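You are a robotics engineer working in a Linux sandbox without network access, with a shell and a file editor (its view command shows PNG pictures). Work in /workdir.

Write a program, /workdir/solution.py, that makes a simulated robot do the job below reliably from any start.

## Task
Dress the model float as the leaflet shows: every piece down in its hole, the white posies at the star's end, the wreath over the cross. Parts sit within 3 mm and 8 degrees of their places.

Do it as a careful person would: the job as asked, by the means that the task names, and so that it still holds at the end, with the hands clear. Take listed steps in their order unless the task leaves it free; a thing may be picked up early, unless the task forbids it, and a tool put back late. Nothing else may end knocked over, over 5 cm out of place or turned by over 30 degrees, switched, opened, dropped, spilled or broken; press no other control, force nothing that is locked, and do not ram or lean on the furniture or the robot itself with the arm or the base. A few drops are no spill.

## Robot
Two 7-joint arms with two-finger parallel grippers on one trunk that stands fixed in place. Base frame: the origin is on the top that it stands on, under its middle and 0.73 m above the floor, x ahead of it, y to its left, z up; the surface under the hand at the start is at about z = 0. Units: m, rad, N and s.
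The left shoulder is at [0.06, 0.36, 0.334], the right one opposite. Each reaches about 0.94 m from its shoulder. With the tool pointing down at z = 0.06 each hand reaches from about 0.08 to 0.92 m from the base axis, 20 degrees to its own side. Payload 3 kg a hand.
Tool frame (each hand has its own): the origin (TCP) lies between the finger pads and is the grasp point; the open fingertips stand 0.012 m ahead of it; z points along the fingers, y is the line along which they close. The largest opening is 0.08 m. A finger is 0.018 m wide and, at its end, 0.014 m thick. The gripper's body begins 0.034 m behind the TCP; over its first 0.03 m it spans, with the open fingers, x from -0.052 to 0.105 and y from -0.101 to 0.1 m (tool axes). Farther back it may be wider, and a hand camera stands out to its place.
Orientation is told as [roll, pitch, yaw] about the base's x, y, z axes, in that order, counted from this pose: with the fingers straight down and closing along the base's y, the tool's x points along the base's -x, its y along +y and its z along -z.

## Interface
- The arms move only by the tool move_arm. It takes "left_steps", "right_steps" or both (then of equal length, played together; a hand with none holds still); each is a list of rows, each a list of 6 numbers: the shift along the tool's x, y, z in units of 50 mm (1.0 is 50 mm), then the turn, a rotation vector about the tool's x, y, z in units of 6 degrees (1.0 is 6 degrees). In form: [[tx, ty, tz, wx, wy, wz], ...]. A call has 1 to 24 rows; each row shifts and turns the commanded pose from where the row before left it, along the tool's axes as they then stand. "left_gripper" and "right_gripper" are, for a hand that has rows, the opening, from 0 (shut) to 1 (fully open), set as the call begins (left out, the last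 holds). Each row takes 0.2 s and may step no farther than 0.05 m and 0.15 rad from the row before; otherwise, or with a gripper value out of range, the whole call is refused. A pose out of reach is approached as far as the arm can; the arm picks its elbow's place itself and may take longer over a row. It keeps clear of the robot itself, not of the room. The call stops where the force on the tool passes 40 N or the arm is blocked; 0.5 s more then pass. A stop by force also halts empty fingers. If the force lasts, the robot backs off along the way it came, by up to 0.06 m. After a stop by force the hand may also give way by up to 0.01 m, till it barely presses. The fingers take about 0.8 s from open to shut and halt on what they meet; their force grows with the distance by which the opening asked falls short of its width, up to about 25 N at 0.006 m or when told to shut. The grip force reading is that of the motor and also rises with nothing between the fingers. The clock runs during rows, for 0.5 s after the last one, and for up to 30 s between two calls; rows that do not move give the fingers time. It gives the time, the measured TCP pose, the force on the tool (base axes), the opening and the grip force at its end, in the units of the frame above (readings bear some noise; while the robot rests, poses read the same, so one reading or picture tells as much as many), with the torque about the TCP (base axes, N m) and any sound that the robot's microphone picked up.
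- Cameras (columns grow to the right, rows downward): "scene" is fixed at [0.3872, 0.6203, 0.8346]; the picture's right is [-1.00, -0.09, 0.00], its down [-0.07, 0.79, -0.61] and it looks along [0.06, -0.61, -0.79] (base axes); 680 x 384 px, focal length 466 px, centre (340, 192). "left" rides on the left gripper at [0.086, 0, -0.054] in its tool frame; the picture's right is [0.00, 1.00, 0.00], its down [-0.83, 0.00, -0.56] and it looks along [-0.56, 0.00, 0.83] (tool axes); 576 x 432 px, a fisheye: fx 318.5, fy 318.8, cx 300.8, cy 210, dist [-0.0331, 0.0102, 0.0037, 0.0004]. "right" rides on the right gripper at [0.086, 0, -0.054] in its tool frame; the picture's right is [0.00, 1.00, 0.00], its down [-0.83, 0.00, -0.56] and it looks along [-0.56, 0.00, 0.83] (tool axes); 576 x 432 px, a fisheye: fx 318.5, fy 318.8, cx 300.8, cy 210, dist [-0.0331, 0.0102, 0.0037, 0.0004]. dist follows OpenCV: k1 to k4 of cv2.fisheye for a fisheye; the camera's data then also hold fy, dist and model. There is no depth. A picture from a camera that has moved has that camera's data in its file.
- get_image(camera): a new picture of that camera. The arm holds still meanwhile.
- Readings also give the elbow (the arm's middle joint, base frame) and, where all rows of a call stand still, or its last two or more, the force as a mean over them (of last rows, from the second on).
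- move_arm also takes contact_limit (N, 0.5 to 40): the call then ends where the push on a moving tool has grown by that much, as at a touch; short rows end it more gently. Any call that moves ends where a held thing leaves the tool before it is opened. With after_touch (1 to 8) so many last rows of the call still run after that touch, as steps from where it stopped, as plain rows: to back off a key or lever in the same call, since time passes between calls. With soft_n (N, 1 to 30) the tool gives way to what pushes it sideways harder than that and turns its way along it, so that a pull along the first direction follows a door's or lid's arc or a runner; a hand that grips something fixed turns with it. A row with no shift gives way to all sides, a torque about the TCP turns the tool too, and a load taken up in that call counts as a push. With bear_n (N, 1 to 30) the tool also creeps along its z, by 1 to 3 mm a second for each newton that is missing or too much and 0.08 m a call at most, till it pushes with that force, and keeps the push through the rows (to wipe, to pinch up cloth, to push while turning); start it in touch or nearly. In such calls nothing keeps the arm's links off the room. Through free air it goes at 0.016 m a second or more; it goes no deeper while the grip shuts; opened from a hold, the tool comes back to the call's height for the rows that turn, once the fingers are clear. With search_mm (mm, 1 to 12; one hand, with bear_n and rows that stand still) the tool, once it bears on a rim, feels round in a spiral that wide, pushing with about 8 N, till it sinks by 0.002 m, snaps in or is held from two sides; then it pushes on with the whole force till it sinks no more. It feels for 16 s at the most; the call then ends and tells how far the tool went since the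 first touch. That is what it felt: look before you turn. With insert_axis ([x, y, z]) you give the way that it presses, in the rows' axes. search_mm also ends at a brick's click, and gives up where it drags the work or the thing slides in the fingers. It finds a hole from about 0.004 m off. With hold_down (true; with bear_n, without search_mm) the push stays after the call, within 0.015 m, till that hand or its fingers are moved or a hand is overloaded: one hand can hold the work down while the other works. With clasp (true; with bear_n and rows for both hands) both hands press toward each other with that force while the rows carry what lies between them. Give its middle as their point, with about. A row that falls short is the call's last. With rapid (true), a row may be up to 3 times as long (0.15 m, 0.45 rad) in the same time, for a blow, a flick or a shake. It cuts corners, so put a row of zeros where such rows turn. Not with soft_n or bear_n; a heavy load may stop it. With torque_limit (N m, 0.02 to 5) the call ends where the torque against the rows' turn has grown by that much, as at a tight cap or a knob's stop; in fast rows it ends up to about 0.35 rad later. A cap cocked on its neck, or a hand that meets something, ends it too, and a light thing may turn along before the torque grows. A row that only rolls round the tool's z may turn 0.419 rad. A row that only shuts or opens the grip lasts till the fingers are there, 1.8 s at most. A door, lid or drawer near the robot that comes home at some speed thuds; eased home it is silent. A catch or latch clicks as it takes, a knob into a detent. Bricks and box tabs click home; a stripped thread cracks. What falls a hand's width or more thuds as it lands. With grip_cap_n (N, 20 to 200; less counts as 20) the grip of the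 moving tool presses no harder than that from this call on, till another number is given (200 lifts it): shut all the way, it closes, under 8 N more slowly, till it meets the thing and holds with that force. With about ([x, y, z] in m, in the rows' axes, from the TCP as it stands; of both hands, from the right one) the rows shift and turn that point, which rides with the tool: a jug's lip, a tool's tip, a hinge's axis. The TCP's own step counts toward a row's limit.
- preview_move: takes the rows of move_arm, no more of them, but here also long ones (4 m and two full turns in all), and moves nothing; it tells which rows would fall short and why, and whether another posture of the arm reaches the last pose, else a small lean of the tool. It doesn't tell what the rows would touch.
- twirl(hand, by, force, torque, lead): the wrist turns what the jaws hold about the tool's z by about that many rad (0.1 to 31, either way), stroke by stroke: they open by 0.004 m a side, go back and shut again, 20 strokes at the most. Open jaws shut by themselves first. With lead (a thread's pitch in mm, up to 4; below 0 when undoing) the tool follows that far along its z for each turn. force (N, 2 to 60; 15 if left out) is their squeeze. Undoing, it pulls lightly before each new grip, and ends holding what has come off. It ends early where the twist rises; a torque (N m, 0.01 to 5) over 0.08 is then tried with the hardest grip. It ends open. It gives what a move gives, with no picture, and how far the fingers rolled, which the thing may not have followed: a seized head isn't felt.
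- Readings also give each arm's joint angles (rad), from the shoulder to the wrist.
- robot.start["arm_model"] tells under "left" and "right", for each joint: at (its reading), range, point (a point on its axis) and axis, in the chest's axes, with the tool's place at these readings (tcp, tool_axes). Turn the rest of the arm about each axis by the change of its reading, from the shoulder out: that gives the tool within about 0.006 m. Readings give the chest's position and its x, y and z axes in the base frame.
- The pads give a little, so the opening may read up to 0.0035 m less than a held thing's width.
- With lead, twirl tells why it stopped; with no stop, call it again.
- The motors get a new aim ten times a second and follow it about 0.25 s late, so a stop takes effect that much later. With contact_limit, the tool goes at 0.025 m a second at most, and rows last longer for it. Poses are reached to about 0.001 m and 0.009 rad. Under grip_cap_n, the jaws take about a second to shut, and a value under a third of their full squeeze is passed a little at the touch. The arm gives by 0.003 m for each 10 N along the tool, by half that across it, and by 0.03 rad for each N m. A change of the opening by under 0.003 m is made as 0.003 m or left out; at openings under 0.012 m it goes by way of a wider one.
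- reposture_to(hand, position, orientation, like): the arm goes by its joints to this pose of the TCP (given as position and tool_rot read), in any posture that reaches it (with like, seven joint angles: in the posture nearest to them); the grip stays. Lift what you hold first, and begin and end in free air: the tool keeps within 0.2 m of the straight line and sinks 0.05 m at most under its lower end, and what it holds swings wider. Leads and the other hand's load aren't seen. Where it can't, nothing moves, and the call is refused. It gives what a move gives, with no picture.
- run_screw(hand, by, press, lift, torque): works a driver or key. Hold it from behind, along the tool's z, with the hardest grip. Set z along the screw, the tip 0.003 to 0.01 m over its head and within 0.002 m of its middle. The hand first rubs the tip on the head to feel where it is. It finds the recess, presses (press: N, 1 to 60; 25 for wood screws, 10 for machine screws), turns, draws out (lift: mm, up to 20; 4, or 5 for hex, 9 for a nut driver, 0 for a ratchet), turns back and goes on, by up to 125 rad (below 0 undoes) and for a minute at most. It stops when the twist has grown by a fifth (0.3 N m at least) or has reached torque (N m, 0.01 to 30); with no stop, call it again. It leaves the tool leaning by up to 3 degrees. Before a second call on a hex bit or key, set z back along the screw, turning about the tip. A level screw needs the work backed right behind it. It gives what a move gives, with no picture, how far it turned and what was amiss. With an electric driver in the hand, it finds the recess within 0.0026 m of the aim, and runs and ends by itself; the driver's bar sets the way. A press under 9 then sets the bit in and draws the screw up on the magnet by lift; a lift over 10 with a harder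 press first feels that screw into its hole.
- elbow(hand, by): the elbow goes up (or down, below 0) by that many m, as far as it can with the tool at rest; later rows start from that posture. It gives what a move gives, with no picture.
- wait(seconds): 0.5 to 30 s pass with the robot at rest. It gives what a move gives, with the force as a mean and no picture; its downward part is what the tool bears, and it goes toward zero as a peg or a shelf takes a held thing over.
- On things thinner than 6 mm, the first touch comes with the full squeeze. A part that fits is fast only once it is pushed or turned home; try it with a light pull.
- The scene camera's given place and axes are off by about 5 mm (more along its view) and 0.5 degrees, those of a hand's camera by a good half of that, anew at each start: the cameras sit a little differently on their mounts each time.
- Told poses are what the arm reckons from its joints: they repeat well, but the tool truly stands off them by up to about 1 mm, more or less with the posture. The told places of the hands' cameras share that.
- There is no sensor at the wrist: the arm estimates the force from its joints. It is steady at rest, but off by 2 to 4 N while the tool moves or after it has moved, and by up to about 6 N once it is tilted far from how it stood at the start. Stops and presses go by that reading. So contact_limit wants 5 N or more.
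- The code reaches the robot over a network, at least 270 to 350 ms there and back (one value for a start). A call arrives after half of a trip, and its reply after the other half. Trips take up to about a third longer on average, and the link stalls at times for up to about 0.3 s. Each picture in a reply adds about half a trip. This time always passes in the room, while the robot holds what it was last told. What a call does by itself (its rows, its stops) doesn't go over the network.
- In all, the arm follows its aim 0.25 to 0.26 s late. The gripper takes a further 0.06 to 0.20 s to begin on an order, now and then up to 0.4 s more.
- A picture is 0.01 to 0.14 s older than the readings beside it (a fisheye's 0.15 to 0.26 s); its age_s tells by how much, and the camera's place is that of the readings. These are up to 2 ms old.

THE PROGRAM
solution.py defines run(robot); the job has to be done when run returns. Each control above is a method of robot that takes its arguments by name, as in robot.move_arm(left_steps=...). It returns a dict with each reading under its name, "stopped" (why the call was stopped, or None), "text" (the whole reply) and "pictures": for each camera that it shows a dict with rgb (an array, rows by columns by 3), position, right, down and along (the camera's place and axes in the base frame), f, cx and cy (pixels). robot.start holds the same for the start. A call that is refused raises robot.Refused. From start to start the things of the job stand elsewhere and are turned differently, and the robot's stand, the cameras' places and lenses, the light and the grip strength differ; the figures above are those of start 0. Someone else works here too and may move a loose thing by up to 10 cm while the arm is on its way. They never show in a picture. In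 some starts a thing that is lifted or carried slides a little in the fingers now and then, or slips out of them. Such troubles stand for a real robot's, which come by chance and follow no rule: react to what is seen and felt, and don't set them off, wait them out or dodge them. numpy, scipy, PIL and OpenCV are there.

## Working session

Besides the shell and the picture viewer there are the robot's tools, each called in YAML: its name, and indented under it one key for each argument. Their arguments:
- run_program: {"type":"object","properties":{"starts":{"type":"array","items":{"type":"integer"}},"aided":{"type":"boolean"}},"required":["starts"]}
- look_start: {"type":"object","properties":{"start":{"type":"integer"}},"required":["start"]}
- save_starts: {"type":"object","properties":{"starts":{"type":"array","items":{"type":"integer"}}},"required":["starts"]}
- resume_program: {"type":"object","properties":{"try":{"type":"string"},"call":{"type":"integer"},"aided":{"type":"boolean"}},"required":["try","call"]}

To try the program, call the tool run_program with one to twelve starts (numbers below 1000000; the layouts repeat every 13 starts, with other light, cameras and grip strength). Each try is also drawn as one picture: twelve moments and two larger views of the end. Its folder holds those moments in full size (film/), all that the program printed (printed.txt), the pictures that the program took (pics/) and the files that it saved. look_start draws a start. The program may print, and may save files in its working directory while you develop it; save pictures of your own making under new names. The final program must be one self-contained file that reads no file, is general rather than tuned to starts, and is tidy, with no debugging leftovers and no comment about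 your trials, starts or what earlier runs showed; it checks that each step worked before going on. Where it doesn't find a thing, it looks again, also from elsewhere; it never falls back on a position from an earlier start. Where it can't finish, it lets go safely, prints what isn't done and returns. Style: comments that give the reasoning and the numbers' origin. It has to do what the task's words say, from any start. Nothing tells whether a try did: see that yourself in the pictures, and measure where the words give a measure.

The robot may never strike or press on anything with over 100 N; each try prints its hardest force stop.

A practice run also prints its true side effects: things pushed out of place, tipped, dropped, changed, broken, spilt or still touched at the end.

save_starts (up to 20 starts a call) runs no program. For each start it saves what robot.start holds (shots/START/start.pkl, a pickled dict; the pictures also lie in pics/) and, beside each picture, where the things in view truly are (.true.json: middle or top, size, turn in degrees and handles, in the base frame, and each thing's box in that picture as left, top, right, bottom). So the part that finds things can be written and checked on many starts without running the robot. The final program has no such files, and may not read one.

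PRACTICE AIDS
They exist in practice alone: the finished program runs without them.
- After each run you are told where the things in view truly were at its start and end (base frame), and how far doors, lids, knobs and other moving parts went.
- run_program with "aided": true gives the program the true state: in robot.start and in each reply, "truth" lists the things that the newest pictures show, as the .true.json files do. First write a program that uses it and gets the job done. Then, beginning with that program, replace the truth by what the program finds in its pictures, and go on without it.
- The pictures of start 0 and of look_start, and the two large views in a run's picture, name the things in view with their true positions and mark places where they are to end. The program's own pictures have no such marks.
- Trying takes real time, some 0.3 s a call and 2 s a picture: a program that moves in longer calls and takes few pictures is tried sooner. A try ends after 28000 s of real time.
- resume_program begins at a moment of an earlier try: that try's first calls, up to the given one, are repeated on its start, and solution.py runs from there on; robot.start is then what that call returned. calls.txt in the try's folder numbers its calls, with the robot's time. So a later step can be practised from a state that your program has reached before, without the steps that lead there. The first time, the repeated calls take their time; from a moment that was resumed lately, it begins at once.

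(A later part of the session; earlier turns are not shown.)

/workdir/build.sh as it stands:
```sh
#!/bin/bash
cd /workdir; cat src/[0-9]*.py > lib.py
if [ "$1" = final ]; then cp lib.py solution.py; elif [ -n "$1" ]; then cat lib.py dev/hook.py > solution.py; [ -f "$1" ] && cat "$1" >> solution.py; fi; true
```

```bash
cd /workdir && for f in hook.py util.py f2.py f3.py p1.py p3.py r1.py; do echo "#### $f"; cat dev/$f; done; ls /tmp/*.pkl; ls runs
```

```text
#### hook.py

# ---- dev hook
import pickle as _pk, time as _tm
np.set_printoptions(precision=2,suppress=True,linewidth=220)
_log=open('log.txt','w',buffering=1)
def log(*a): print(*a,file=_log)
_order=Arm.order; _look=Arm.look; _N=[0,0]
def _o(self,control,**k):
    t=_tm.time(); _N[0]+=1; st=_order(self,control,**k); r=self.readings
    rows=k.get(self.side+'_steps',[]); opt={a.replace(self.side+'_',''):(round(b,3) if isinstance(b,float) else b) for a,b in k.items() if not a.endswith('_steps') and a not in('like','position','orientation','hand')}
    log(f"  [{_N[0]}] t{r['t']:.0f} {self.side[0]} {control[:4]} n{len(rows)}",opt or '',(self.tool[:3,3]*1e3).round(1),'q',self.joints.round(1),'F',self.reading('force'),'w%.1f'%(self.width*1e3),st or '')
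    return st
def _l(self,*a,**k):
    _N[0]+=1; _N[1]+=1; r=self.robot.get_image
    class P:
        def get_image(s,**kw):
            x=r(**kw); p=dict(x['pictures'][self.side]); p['reading']={a:b for a,b in self.readings.items() if a not in('pictures','truth','arm_model','text')}; p['truth']=x.get('truth'); p['mount']=self.mount.copy(); p['side']=self.side
            p['load']=None if self.load is None else (self.load.kind,self.load.T)
            q=dict(p); q['rgb']=cv2.imencode('.png',np.asarray(p['rgb']))[1]; _pk.dump(q,open('v%03d.pkl'%_N[1],'wb')); return x
    keep=self.robot; self.robot=P()
    try: v=_look(self,*a,**k)
    finally: self.robot=keep
    v.name='v%03d'%_N[1]; log(f'  [{_N[0]}] look',self.side,v.name); return v
Arm.order=_o; Arm.look=_l
#### util.py
from lib import *
import pickle,glob,time,json
np.set_printoptions(precision=2,suppress=True,linewidth=200)
def load(f): return pickle.load(open(f,'rb'))
def toolpose(r,h): return pose(r[h+'_position'],Rotation.from_euler('xyz',r[h+'_tool_rot']).as_matrix()@FINGERS_DOWN)
def mkview(f,h,mount):
    p=load(f); v=View(p,mount,toolpose(p['reading'],h),p['reading'][h+'_width']); v.name=f.split('/')[-1][:-4]; v.p=p; return v
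def draw(view,things,S=3,crop=None,others=True):
    im=cv2.resize(view.rgb[:,:,::-1],None,fx=S,fy=S,interpolation=cv2.INTER_CUBIC)
    for t in things:
        P,N=outline(view,t.model,t.T,[o for o in things if o is not t] if others else [],3 if t.model.radius<.1 else 6)
        for u in view.project(carry(t.T,P)): cv2.circle(im,tuple(int(x) for x in ((u+.5)*S-.5)*16),16,(255,0,0) if t.model.radius<.1 else (255,0,255),-1,cv2.LINE_AA,4)
    if crop is not None:
        c,w,h=crop; u=((view.project(np.array(c))+.5)*S).astype(int); im=cv2.copyMakeBorder(im,h,h,w,w,0); u=np.clip(u,0,np.array(im.shape[1::-1])-[2*w,2*h]); im=im[u[1]+h//2:u[1]+h//2+h,u[0]+w//2:u[0]+w//2+w]
    return im
def sheet(ims,cols,out='pics/a.png'):
    H=max(i.shape[0] for i in ims);W=max(i.shape[1] for i in ims)
    o=np.zeros((H*((len(ims)+cols-1)//cols),W*cols,3),np.uint8)
    for k,i in enumerate(ims): o[H*(k//cols):H*(k//cols)+i.shape[0],W*(k%cols):W*(k%cols)+i.shape[1]]=i
    cv2.imwrite(out,o)
SURV={int(d.split('start')[1]):d for d in sorted(glob.glob('runs/007_*')+glob.glob('runs/008_*'))}
def truth(s):
    T={}
    for c in ('scene','left','right'):
        for t in json.load(open(f'shots/{s}/pics/000_{c}.true.json'))['things']: T[(t['name'],tuple(t['centre']))]=t
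    return list(T.values())
def yaw(T): return np.degrees(np.arctan2(T[1,0],T[0,0]))
def ortho(view,T,model,z0,z1,half,S=8):
    # picture of the plane through the axis, facing the camera
    e=spot(inv(T),view.eye); u=unit(np.cross([0,0,1],e))
    zz=np.arange(z1,z0,-1/S); xx=np.arange(-half,half,1/S)
    P=(xx[None,:,None]*u+zz[:,None,None]*UP)*MM
    px=view.project(carry(T,P.reshape(-1,3))).reshape(len(zz),len(xx),2).astype(np.float32)
    im=cv2.remap(view.rgb[:,:,::-1],px,None,cv2.INTER_CUBIC)
    pts,_=outline(view,model,T,[],1)
    n=np.cross(u,UP); t=(0-e@n)/((pts-e)@n); Q=(e+(pts-e)*t[:,None])/MM
    for q in Q: cv2.circle(im,(int((q@u+half)*S),int((z1-q[2])*S)),1,(255,0,0),-1)
    for z in range(int(z0)//10*10+10,int(z1),10):
        y=int((z1-z)*S); cv2.line(im,(0,y),(12,y),(0,255,255),1); cv2.putText(im,str(z),(12,y+4),0,.4,(0,255,255),1)
    for x in range(-half//5*5,half,5): X=int((x+half)*S); cv2.line(im,(X,0),(X,10 if x%10 else 20),(0,255,255),1)
    return im
def surv(s,hands=('right','left')):
    C=load('dev/cal.pkl')[s]
    return [mkview(f,h,C[h][0]) for h in hands for f in sorted(glob.glob(f'{SURV[s]}/{h[0]}?.pkl'))],C[hands[0]][1]
def orthophoto(v,z,x0,x1,y0,y1,S):
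    xs=np.arange(x1,x0,-1e-3/S); ys=np.arange(y1,y0,-1e-3/S)
    P=np.stack([*np.meshgrid(xs,ys,indexing='ij'),np.full((len(xs),len(ys)),z)],-1)
    return cv2.remap(v.rgb[:,:,::-1],v.project(P).astype(np.float32),None,cv2.INTER_CUBIC)
def plan(v,T,z,hx,hy,S=3,grid=20):
    xs=np.arange(-hx,hx,1/S); ys=np.arange(hy,-hy,-1/S)
    X,Y=np.meshgrid(xs,ys); P=np.stack([X,Y,np.full(X.shape,z)],-1)*MM
    im=cv2.remap(v.rgb[:,:,::-1],v.project(carry(T,P.reshape(-1,3))).reshape(*X.shape,2).astype(np.float32),None,cv2.INTER_CUBIC)
    for x in range(-(hx//grid)*grid,hx,grid):
        cv2.putText(im,str(x),(int((x+hx)*S)-8,12),0,.35,(0,255,255))
        for y in range(-(hy//grid)*grid,hy,grid): cv2.circle(im,(int((x+hx)*S),int((hy-y)*S)),1,(255,255,0),-1)
    for y in range(-(hy//grid)*grid,hy,grid): cv2.putText(im,str(y),(0,int((hy-y)*S)+4),0,.35,(0,255,255))
    return im
def rv(run,n):
    p=load(f'runs/{run}/v%03d.pkl'%n); p['rgb']=cv2.imdecode(p['rgb'],1); h=p['side']
    v=View(p,p['mount'],toolpose(p['reading'],h),p['reading'][h+'_width']); v.p=p; v.name='v%03d'%n; v.side=h; return v
def label(im,t): im=np.ascontiguousarray(im); cv2.putText(im,t,(4,16),0,.55,(0,255,255),2); return im
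def show(run,ns,cols=4,S=.75): sheet([label(cv2.resize(rv(run,n).rgb[:,:,::-1],None,fx=S,fy=S),str(n)) for n in ns],cols)
KIND={'gilt candlestick':'candlestick','little lantern':'lantern','brass knocker':'knocker','white posy':'white posy','pink posy':'pink posy','little taper':'taper','wooden cross':'cross','yellow wreath':'wreath'}
def tthing(t):
    if t['name']=='model float': return Thing('float',FLOAT,flat_pose(*t['centre'][:2],0,t['yaw']*DEG))
    m=MODELS[KIND[t['name']]]; A=rot(UP*t['yaw']*DEG)@rot((t['tilt']*DEG,0,0)); return Thing(KIND[t['name']],m,pose(t['centre']-A@m.centre,A))
#### f2.py
from dev.util import *
import sys
def prep(s):
    M={h:np.eye(4) for h in('left','right')}
    VV={h:[mkview(f,h,M[h]) for f in sorted(glob.glob(f'{SURV[s]}/{h[0]}[0-5].pkl'))] for h in M}
    for h in M:
        w=table_colour(VV[h])
        for v in VV[h]: v.white=w
    V=VV['right']+VV['left']; S=Scene()
    S.table=Table([Backdrop(v) for v in V])
    S.float=find_fixture([Backdrop(v,S.table,[S.stand]) for v in V[::2]],'float',FLOAT)
    for h in M: calibrate(S.float,VV[h],M[h])
    B=[Backdrop(v,S.table,S.fixtures) for v in V]
    for k in('board','board','leaflet'):
        m=BOARD if k=='board' else LEAFLET
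        T=find_fixture(B,k,m)
        if k=='board': T.T=Fit(m,T.T,V,FLAT*2,others=S.fixtures,spreads=(6,4,2,1)).T; S.boards.append(T)
        else: S.leaflet=T
        for b in B: b.paint(T)
    return S,V,B
if __name__=='__main__':
  for s in map(int,sys.argv[1:]):
    x=prep(s); pickle.dump(x,open(f'/tmp/prep{s}.pkl','wb')); print(s,[(b.T[:2,3]*1e3,yaw(b.T).round(1)) for b in x[0].boards])
#### f3.py
from dev.util import *
import sys
def report(s,S,verbose=True):
    TR=[t for t in truth(s) if t['name'] in KIND]; used=set(); out=[]
    for p in S.loose:
        d=[np.linalg.norm(p.centre-t['centre']) for t in TR]; k=int(np.argmin(d)); t=TR[k]
        tilt=np.degrees(angle(p.T[:3,2],UP))
        if d[k]<.02: used.add(k); e=(p.centre-t['centre'])*1e3; bad=KIND[t['name']]!=p.kind or np.abs(e).max()>3 or abs(tilt-t['tilt'])>8; x=f"{'**' if bad else ''} {KIND[t['name']]} {e.round(1)} tilt{t['tilt']}"
        else: x='(no truth)'; bad=tilt>8
        if verbose or bad: print('  %-12s'%p.kind,(p.centre*1e3).round(),'tilt %.0f'%tilt,np.round(p.score,1),x)
    print(s,'missing',{k:S.missing(k) for k in MODELS if S.missing(k)},'unmatched truth',[(t['name'],t['centre']) for k,t in enumerate(TR) if k not in used],'lowest',np.sort([p.score[0] for p in S.loose])[:3])
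if __name__=='__main__':
  for s in map(int,sys.argv[2:]):
    S,V,B=load(f'/tmp/prep{s}.pkl'); t0=time.process_time(); S.find_pieces(B); print('t %.1f'%(time.process_time()-t0),end=' '); report(s,S,sys.argv[1]=='v'); pickle.dump((S,V),open(f'/tmp/found{s}.pkl','wb'))
#### p1.py
from dev.util import *
import sys
class Rb: pass
def arms_of(s):
    r=Rb(); r.start=load(f'shots/{s}/start.pkl'); rd=dict(r.start); L,R=Arm(r,'left',rd),Arm(r,'right',rd); L.other,R.other=R,L; return L,R
def desc(p): return f"{p.arm.side[0]} {p.site.role}{p.site.height*1e3:.0f} m{p.margin*1e3:.1f} tilt{np.degrees(angle(p.tool[:3,2],-UP)):.0f} pitch{np.degrees(angle(p.tool[:3,2],-p.piece.T[:3,2])):.0f}"
if __name__=='__main__':
  for s in map(int,sys.argv[1:]):
    S,V=load(f'/tmp/found{s}.pkl'); A=arms_of(s); t0=time.process_time()
    S.float.T=load('dev/cal.pkl')[s]['right'][1]
    for t in S.loose: t.model=MODELS[t.kind]
    for place in PLACES:
        goal=S.float.T@place.T; wide=Heights(S.things,(.4,0),.8,.005); near=Heights(S.things,goal[:3,3],.24,MM)
        cands=[p for p in S.loose if p.kind==place.kind]
        picks=sorted((k for p in cands for k in list_picks(p,[t for t in S.things if t is not p],A,wide)),key=lambda k:-k.merit)
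        ok=None; seen=set()
        for k in picks:
            key=(k.arm.side,id(k.site),*np.round(k.load.T[:3,2],1),round(k.load.T[2,3]*300))
            if key in seen: continue
            seen.add(key)
            if k.site.role=='head': ok=plan_place(k.arm,k.load,k.site.width,goal,near,wide) is not None
            elif k.site.role=='foot': ok=bool(plan_handover(k.arm,k.load,k.site.width,wide))
            else: ok=True
            if ok: break
        p=k.piece if ok else cands[0]; tilt=np.degrees(angle(p.T[:3,2],UP))
        if not ok or k.margin<.004 or tilt>5 or 'pitch0' not in desc(k): print(s,place.kind,(p.centre*1e3).round(),'tilt %.0f'%tilt,desc(k) if ok else f'NONE ({len(picks)} picks, {len(seen)} tried)',len(seen))
        S.loose.remove(p); S.seated[place]=Thing(place.kind,p.model,goal)
    print('   t',round(time.process_time()-t0))
#### p3.py
from dev.p1 import *
def hmap(things,c,piece=None,half=.17,tools=(),op=.03):
    H=Heights(things,c,half,MM).map; im=cv2.applyColorMap(np.clip(H/.16*255,0,255).astype(np.uint8),cv2.COLORMAP_TURBO); im[H==0]=(60,60,60)
    px=lambda p:((p[...,:2]-c[:2]+half)/MM).astype(int)
    if piece is not None:
        m=Heights([piece],c,half,MM).map>0; im[m]=(255,255,255); u=px(spot(piece.T,(0,0,-.008))); cv2.circle(im,(u[1],u[0]),3,(0,0,255),-1)
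    for T in tools:
        for u in px(carry(T,np.vstack([BODY[BODY[:,2]>-.06][::2],fingers(op)[::3]]))):
            if 0<=min(u) and max(u)<len(im): im[u[0],u[1]]=(255,0,255)
    return np.ascontiguousarray(im[::-1,::-1])
CASES=[(0,535,-162),(1,261,26),(1,685,-254),(2,111,219),(3,211,325),(4,454,-159),(5,547,-66),(5,657,-314),(6,575,-24),(6,300,71),(6,704,-238),(6,252,19),(8,54,167),(8,555,-54),(22,131,263),(22,120,204),(10,127,221),(11,708,-35),(11,145,264),(12,743,-84),(12,57,184),(12,660,-298),(12,120,203),(7,731,-215),(10,676,-269)]
def stage(s,x,y):
    S,V=load(f'/tmp/found{s}.pkl'); S.float.T=load('dev/cal.pkl')[s]['right'][1]
    for t in S.loose: t.model=MODELS[t.kind]
    p=min(S.loose,key=lambda t:np.linalg.norm(t.centre[:2]*1e3-(x,y))); kinds=[pl.kind for pl in PLACES]
    for pl in PLACES[:kinds.index(p.kind)]:
        S.loose.remove([t for t in S.loose if t.kind==pl.kind][0]); S.seated[pl]=Thing(pl.kind,MODELS[pl.kind],S.float.T@pl.T)
    return S,p
if __name__=='__main__':
    ims=[]
    for c in CASES:
        S,p=stage(*c); ims.append(label(hmap(S.things,p.centre,p),f'{c[0]} {p.kind}'))
    sheet(ims,5)
#### r1.py
KIND={'gilt candlestick':'candlestick','little lantern':'lantern','brass knocker':'knocker','white posy':'white posy','pink posy':'pink posy','little taper':'taper','wooden cross':'cross','yellow wreath':'wreath'}
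def run(robot):
    rd=dict(robot.start); L,R=Arm(robot,'left',rd),Arm(robot,'right',rd); L.other,R.other=R,L
    TT={}
    def see(t):
        for x in t or []: TT[(x['name'],tuple(np.round(x['centre'],2)))]=x
    see(rd['truth'])
    for a in (L,R): a.follow([home(a)])
    see(robot.get_image(camera='scene')['truth']); see(robot.get_image(camera='right')['truth'])
    things=[Thing('stand',STAND,np.eye(4)),Thing('leaflet',LEAFLET,flat_pose(.3,-.185,0,135*DEG)),Thing('b',BOARD,flat_pose(.601,-.184,0,135*DEG)),Thing('b',BOARD,flat_pose(.24,.175,0,135*DEG))]
    for t in TT.values():
        if t['name']=='model float': things.append(Thing('float',FLOAT,flat_pose(*t['centre'][:2],0,t['yaw']*DEG))); continue
        m=MODELS[KIND[t['name']]]; A=rot(UP*t['yaw']*DEG)@rot((t['tilt']*DEG,0,0)); things.append(Thing(KIND[t['name']],m,pose(t['centre']-A@m.centre,A)))
    lying=[t for t in things if t.T[2,2]<.2 and t.T[0,3]>.5]; log([(t.kind,t.centre) for t in lying])
    def go(a,T,H,**k):
        t=_tm.process_time(); p=find_path(a,T,H); log('path',p and len(p),'%.2fs'%(_tm.process_time()-t),'planned q',a.solve(T[None])[0].round(1)); st=a.follow(p,**k); log('   st',st,(a.tool[:3,3]-T[:3,3])*1e3); assert not st
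    done=set()
    for piece in lying:
        if piece.kind in done: continue
        others=[t for t in things if t is not piece]; t0=_tm.process_time()
        H=Heights(things,(.4,0),.8,.005); Hl=Heights(others,piece.centre,.24,.001)
        site=SITES[piece.kind][1]; op=site.width+2*FINGER_GAP
        G=grips_at(piece.kind,site,7.5,[-120,-105,-90,-75,-60,60,75,90,105,120]); T=piece.T@G; k=T[:,2,2]<-.75; G,T=G[k],T[k]
        T=shifted(T,np.outer(np.maximum(0,.0015-carry(T,fingers(op))[...,2].min(1)),UP))
        c=clearance(Hl,T,op); sp=R.solve(T)[1]; cam=(T[:,:3,0]@piece.T[:3,2])
        m=np.minimum(c,.004)*500-T[:,2,2]*8-cam*.3-9*(sp<.2)-9*(c==0); k=m.argmax(); log(piece.kind,'clear',c[k],sp[k],T[k][:3,2],cam[k],'%.2fs'%(_tm.process_time()-t0))
        if c[k]==0: continue
        done.add(piece.kind); T=T[k]
        go(R,raised(ahead(T,-.025),.09),H,opening=op); R.look()
        log(R.follow([R.corrected(ahead(T,-.025)),R.corrected(T)],contact_limit=6)); R.grip(0); R.look(); R.load=Thing(piece.kind,piece.model,inv(R.tool)@piece.T)
        things.remove(piece); H=Heights(things,(.4,0),.8,.005)
        R.follow([raised(R.aim,.04)],step=.01); R.look(); t0=_tm.process_time()
        plans=plan_handover(R,H); log('handover',len(plans),'%.2fs'%(_tm.process_time()-t0)); g,t=plans[0]; log(g,'\n',t)
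        go(R,g,H); R.look(); s2=SITES[piece.kind][0]
        t=R.tool@inv(g)@t
        go(L,ahead(t,-.09),H,opening=s2.width+2*FINGER_GAP+.004); L.look(); R.look()
        log(robot.preview_move(left_steps=[r for r,_ in L.rows([t],.01)])['text'][:400])
        log(L.follow([L.corrected(t)],contact_limit=6)); L.look(); R.look(); L.grip(0); L.look(); L.load=Thing(piece.kind,piece.model,inv(L.tool)@R.tool@R.load.T)
        R.grip(op+.004); R.load=None; log(R.follow([ahead(R.aim,-.08)],step=.02)); L.look(); R.look()
        go(R,home(R),H)
        F=[x for x in things if x.kind=='float'][0].T
        hole={'candlestick':(34,72,108),'lantern':(83,127,80),'knocker':(0,-127,80),'white posy':(83,-46,80),'pink posy':(83,46,80)}[piece.kind]
        c=F@pose(np.array(hole)*MM,rot(UP*np.arange(0,360,180 if piece.kind=='knocker' else 30)[:,None]*DEG))@inv(L.load.T); sp=L.solve(c)[1]; c=c[sp.argmax()]
        go(L,raised(c,.05),H); L.follow([L.corrected(raised(c,.02))]); L.look()
        log(L.follow([L.corrected(raised(c,-.002))],step=.004,contact_limit=6),(L.tool[:3,3]-c[:3,3])*1e3)
        if L.tool[2,3]-c[2,3]>.004: L.order('move_arm',left_steps=[[0]*6]*3,bear_n=8,search_mm=4); log(rd['text'][-300:],(L.tool[:3,3]-c[:3,3])*1e3); L.aim=L.tool
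        L.look(); L.grip(s2.width+.008); L.load=None; L.follow([raised(L.aim,.07)],step=.02); L.look()
        things.append(Thing(piece.kind,piece.model,F@pose(np.array(hole)*MM))); H=Heights(things,(.4,0),.8,.005)
        go(L,home(L),H)
/tmp/found0.pkl
/tmp/found1.pkl
/tmp/found10.pkl
/tmp/found11.pkl
/tmp/found12.pkl
/tmp/found2.pkl
/tmp/found22.pkl
/tmp/found3.pkl
/tmp/found4.pkl
/tmp/found5.pkl
/tmp/found6.pkl
/tmp/found7.pkl
/tmp/found8.pkl
/tmp/prep0.pkl
/tmp/prep1.pkl
/tmp/prep10.pkl
/tmp/prep11.pkl
/tmp/prep12.pkl
/tmp/prep2.pkl
/tmp/prep22.pkl
/tmp/prep3.pkl
/tmp/prep4.pkl
/tmp/prep5.pkl
/tmp/prep6.pkl
/tmp/prep7.pkl
/tmp/prep8.pkl
002_start1
003_start9
004_start9
006_start9
007_start0
007_start1
007_start2
007_start3
008_start10
008_start11
008_start12
008_start22
008_start4
008_start5
008_start6
008_start7
008_start8
009_start3
009_start9
```

```bash
cd /workdir && export OMP_NUM_THREADS=1 OPENBLAS_NUM_THREADS=1 && ./build.sh && python -m dev.p3 && python -c "
import cv2; print(cv2.imread('pics/a.png').shape)"
```

```text
(1700, 1700, 3)
```

View /workdir/start0/pics/000_scene.png

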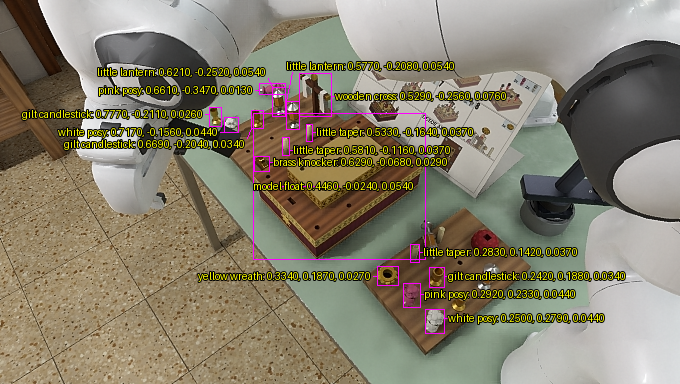

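View /workdir/pics/a.png

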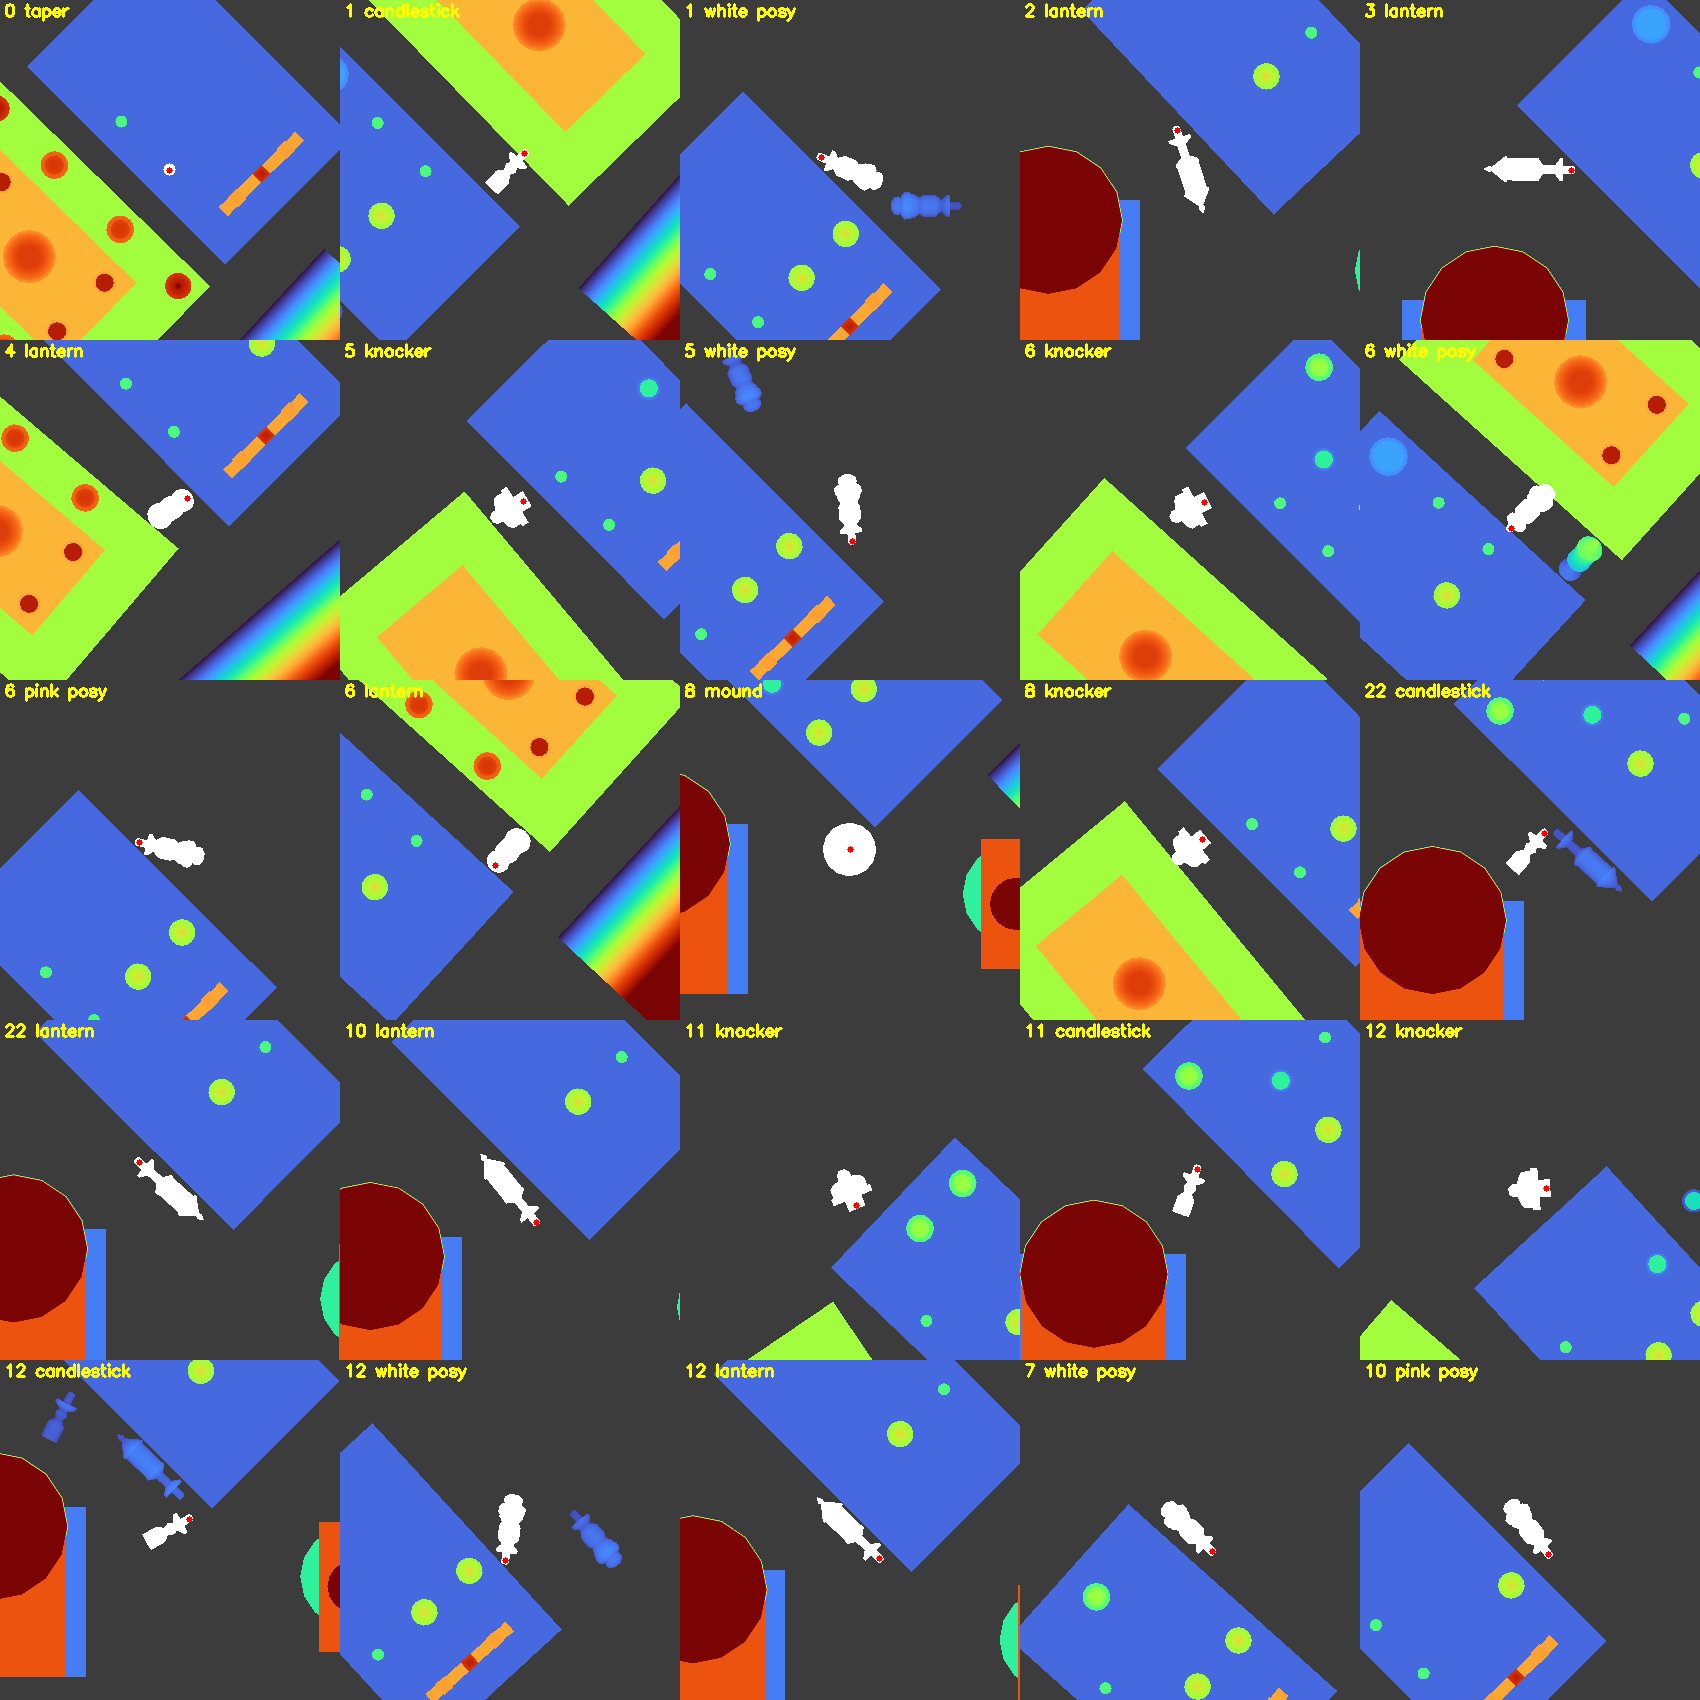

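```bash
cd /workdir && ls runs/008_start5 | head -30; cat runs/008_start5/solution.py 2>/dev/null | tail -60; cat dev/base.py; cat dev/t3.py; ls runs/009_start3
```

```text
calls.txt
film
film.png
l0.pkl
l1.pkl
l2.pkl
l3.pkl
l4.pkl
l5.pkl
l6.pkl
l7.pkl
log.txt
pics
printed.txt
r0.pkl
r1.pkl
r2.pkl
r3.pkl
r4.pkl
r5.pkl
r6.pkl
r7.pkl
sc.pkl
solution.py
        for i in range(0,len(rows),24):
            a={h+'_steps':rows[i:i+24],**kw}
            if grip is not None: a[h+'_gripper']=grip
            t=time.time(); s.last=s.r.move_arm(**a)
            pp,RR=s.pose(h)
            print(h,'t',s.last['t'],'real %.1f'%(time.time()-t),'err',((pp-p)*1000).round(1),np.degrees(Rot.from_matrix(RR@R.T).as_rotvec()).round(2),s.last['stopped'],list(s.last.get('pictures',{})),s.last[h+'_joint angles'],s.last[h+'_force'],s.last[h+'_width'])
            if s.last['stopped']: break
        return s.last
    def pic(s,c,name):
        t=time.time(); r=s.r.get_image(camera=c); print('pic real %.1f'%(time.time()-t))
        p=r['pictures'][c]; pickle.dump({**p,'reading':{k:v for k,v in s.last.items() if k!='pictures'},'truth':r.get('truth')},open(name+'.pkl','wb')); return r
def look(target,along,dist,up=(0,0,1)):
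    a=np.array(along,float);a/=np.linalg.norm(a); d=np.array(up,float); d=d-a*(d@a); d/=np.linalg.norm(d)
    Rc=np.array([np.cross(d,a),d,a]).T
    R=Rot.from_matrix(Rc@CAM_R.T).as_matrix(); return np.array(target)-a*dist-R@CAM_P,R
class Kin:
    def __init__(s,start,h):
        m=start['arm_model'][h]; C=np.array(start['chest axes']).T; c=np.array(start['chest position'])
        s.at=np.array(m['at']); s.rng=np.array(m['range']); s.pt=np.array(m['point'])@C.T+c; a=np.array(m['axis'])@C.T; s.ax=a/np.linalg.norm(a,axis=1)[:,None]
        s.p=C@m['tcp']+c; s.R=Rot.from_matrix(C@np.array(m['tool_axes']).T).as_matrix()
        s.K=np.array([np.cross(np.eye(3),x) for x in s.ax]); s.rest=np.array([0,0,0,2.1,0,1.1,-0.785])
    def fk(s,q):
        d=q-s.at; R=np.broadcast_to(np.eye(3),(len(q),3,3)); t=np.zeros((len(q),3)); P=[];A=[]
        for i in range(7):
            P.append(R@s.pt[i]+t); A.append(R@s.ax[i])
            E=np.eye(3)+np.sin(d[:,i])[:,None,None]*s.K[i]+(1-np.cos(d[:,i]))[:,None,None]*(s.K[i]@s.K[i])
            R=R@E; t=P[-1]-R@s.pt[i]
        return R@s.p+t,R@s.R,np.stack(P,1),np.stack(A,1)
    def ik(s,p,R,n=60):
        q=np.tile(s.rest,(6,1)); q[:,6]=[-2.8,-.8,1.2]*2; q[3:,2]=0.6
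        w=np.array([.3,.3,.6,.2,.6,.3,.05])
        for it in range(n):
            a,B,P,A=s.fk(q); e=np.c_[p-a,Rot.from_matrix(R@B.transpose(0,2,1)).as_rotvec()*.3]
            J=np.concatenate([np.cross(A,a[:,None]-P),A*.3],2).transpose(0,2,1)
            z=(s.rest-q)*w*(0.3 if it<n-10 else 0)
            dq=z+(J.transpose(0,2,1)@np.linalg.solve(J@J.transpose(0,2,1)+1e-3*np.eye(6),(e-(J@z[...,None])[...,0])[...,None]))[...,0]
            q=np.clip(q+dq/np.maximum(1,np.abs(dq).max(1)/.4)[:,None],s.rng[:,0]+.1,s.rng[:,1]-.1)
        c=np.linalg.norm(e,axis=1)*1e3+(((q-s.rest)**2)*w).sum(1); i=c.argmin(); return q[i],np.linalg.norm(e[i])
def viewpose(tgt,yaw,pitch,dist):
    al=np.array([np.sin(pitch)*np.cos(yaw),np.sin(pitch)*np.sin(yaw),-np.cos(pitch)])
    up=np.array([np.cos(yaw),np.sin(yaw),0.])*np.cos(pitch)+np.array([0,0,np.sin(pitch)])
    return look(tgt,al,dist,up)
def run(robot):
    b=B(robot); K={h:Kin(robot.start,h) for h in ('left','right')}
    print('wall',time.time())
    def jump(h,p,R):
        q,e=K[h].ik(p,R); t=time.time()
        try: b.last=robot.reposture_to(hand=h,position=[float(x) for x in p],orientation=[float(x) for x in R2rpy(R)],like=[float(x) for x in q])
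        except robot.Refused as x: print('refused',x,p,q.round(2),e); return False
        pp,RR=b.pose(h); print(h,'t',b.last['t'],'real %.1f'%(time.time()-t),p.round(2),'err',((pp-p)*1000).round(1),np.degrees(Rot.from_matrix(RR@R.T).as_rotvec()).round(2),b.last['stopped'],q.round(2),(b.last[h+'_joint angles']-q).round(2),round(e,4)); return True
    jump('left',np.array([0.42,0.45,0.36]),rpy2R([0,0,0]))
    d=np.radians
    for i,(x,y,yaw,pi,D) in enumerate([(0.66,-0.3,45,0,.39),(0.7,-0.15,0,0.15,.39),(0.55,-0.38,-45,0,.39),(0.43,0.0,45,0,.39),(0.43,0.0,-60,0.1,.39),(0.43,0.02,110,0.3,.37),(0.55,-0.12,45,0,.28),(0.68,-0.25,45,0,.26)]):
        if jump('right',*viewpose([x,y,0],d(yaw),pi,D)): b.pic('right','r%d'%i)
    jump('right',np.array([0.5,-0.45,0.36]),rpy2R([0,0,0]))
    for i,(x,y,yaw,pi,D) in enumerate([(0.3,0.3,0,0.1,.39),(0.45,0.02,45,0,.39),(0.43,0.0,-45,0,.39),(0.4,0.02,-120,0.2,.38),(0.15,0.17,-135,0.25,.39),(0.2,0.2,-45,0,.39),(0.3,0.17,-45,0,.27),(0.14,0.16,-90,0.3,.3)]):
        if jump('left',*viewpose([x,y,0],d(yaw),pi,D)): b.pic('left','l%d'%i)
    jump('left',np.array([0.42,0.45,0.36]),rpy2R([0,0,0]))
    b.pic('scene','sc')
    print('wall',time.time())
import numpy as np, time, pickle, json
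from scipy.spatial.transform import Rotation as Rot
R0=np.diag([-1.,1,-1])
def rpy2R(r): return Rot.from_euler('xyz',r).as_matrix()@R0
def R2rpy(R): return Rot.from_matrix(R@R0).as_euler('xyz')
def Rz(a): return Rot.from_euler('z',a).as_matrix()
CAM_P=np.array([0.086,0,-0.054]); CAM_R=np.array([[0,1,0],[-.8265,0,-.5628],[-.5628,0,.8265]]).T
class B:
    def __init__(s,robot): s.r=robot; s.last=robot.start; s.n=0
    def pose(s,h): return np.array(s.last[h+'_position']),rpy2R(s.last[h+'_tool_rot'])
    def rows(s,h,p,R,step=0.04,turn=0.13,frm=None):
        p0,Ra=frm or s.pose(h); rv=Rot.from_matrix(Ra.T@R).as_rotvec()
        n=int(max(1,np.ceil(np.linalg.norm(p-p0)/step),np.ceil(np.linalg.norm(rv)/turn)))
        out=[];Rc=Ra
        for i in range(n):
            out.append([*(Rc.T@(p-p0)/n/0.05),*(np.degrees(rv/n)/6)]); Rc=Rc@Rot.from_rotvec(rv/n).as_matrix()
        return [[float(x) for x in r] for r in out]
    def go(s,h,p,R,grip=None,step=0.04,**kw):
        rows=s.rows(h,np.array(p,float),R,step)
        for i in range(0,len(rows),24):
            a={h+'_steps':rows[i:i+24],**kw}
            if grip is not None: a[h+'_gripper']=grip
            t=time.time(); s.last=s.r.move_arm(**a)
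            pp,RR=s.pose(h)
            print(h,'t',s.last['t'],'real %.1f'%(time.time()-t),'err',((pp-p)*1000).round(1),np.degrees(Rot.from_matrix(RR@R.T).as_rotvec()).round(2),s.last['stopped'],list(s.last.get('pictures',{})),s.last[h+'_joint angles'],s.last[h+'_force'],s.last[h+'_width'])
            if s.last['stopped']: break
        return s.last
    def pic(s,c,name):
        t=time.time(); r=s.r.get_image(camera=c); print('pic real %.1f'%(time.time()-t))
        p=r['pictures'][c]; pickle.dump({**p,'reading':{k:v for k,v in s.last.items() if k!='pictures'},'truth':r.get('truth')},open(name+'.pkl','wb')); return r
def look(target,along,dist,up=(0,0,1)):
    a=np.array(along,float);a/=np.linalg.norm(a); d=np.array(up,float); d=d-a*(d@a); d/=np.linalg.norm(d)
    Rc=np.array([np.cross(d,a),d,a]).T
    R=Rot.from_matrix(Rc@CAM_R.T).as_matrix(); return np.array(target)-a*dist-R@CAM_P,R
from dev.util import *
M,FT=load('dev/m9.pkl')
def held(name,h,kind,T,slack=[.003,.003,.003,.05,.05,.05]):
    o='left' if h=='right' else 'right'; V=[]
    for s,c in (('s0',o),('s1',o),('own',h)):
        v=mkview(f'runs/006_start9/{name}_{s}.pkl',c,M[c]); tool=toolpose(v.p['reading'],h)
        v.told=inv(tool)@v.told; v.tool=inv(tool)@v.tool; V.append(v)
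    hand=Thing('h',Model(gripper_solids(v.p['reading'][h+'_width'])),np.eye(4))
    r=Fit(MODELS[kind],T,V[:2],slack,others=[hand]); print(name,r.moved[:3]*1e3,r.moved[3:]/DEG,r.support)
    return V,r.T
if __name__=='__main__':
  ims=[]
  V,T=held('stick','right','candlestick',pose((-0.004,0,.046),FINGERS_DOWN))
  ims+=[ortho(v,T,MODELS['candlestick'],-18,62,24,8) for v in V]
  V,T=held('wreath','left','wreath',pose((0,0,.014),FINGERS_DOWN))
  ims+=[ortho(v,T,MODELS['wreath'],-25,35,26,8) for v in V]
  a=np.hstack([cv2.copyMakeBorder(i,0,640-i.shape[0],0,0,0) for i in ims[:3]]); b=np.hstack(ims[3:])
  sheet([a,b],1)
  V,T=held('cross','right','cross',pose((0,0,.102),FINGERS_DOWN))
  sheet([ortho(v,T,MODELS['cross'],-22,132,60,6) for v in V[:2]],2,'pics/b.png')
calls.txt
film
film.png
log.txt
pics
printed.txt
solution.py
v001.pkl
v002.pkl
v003.pkl
v004.pkl
v005.pkl
v006.pkl
v007.pkl
v008.pkl
v009.pkl
v010.pkl
v011.pkl
v012.pkl
v013.pkl
v014.pkl
v015.pkl
v016.pkl
v017.pkl
v018.pkl
v019.pkl
v020.pkl
v021.pkl
v022.pkl
v023.pkl
v024.pkl
v025.pkl
v026.pkl
v027.pkl
v028.pkl
v029.pkl
v030.pkl
v031.pkl
```

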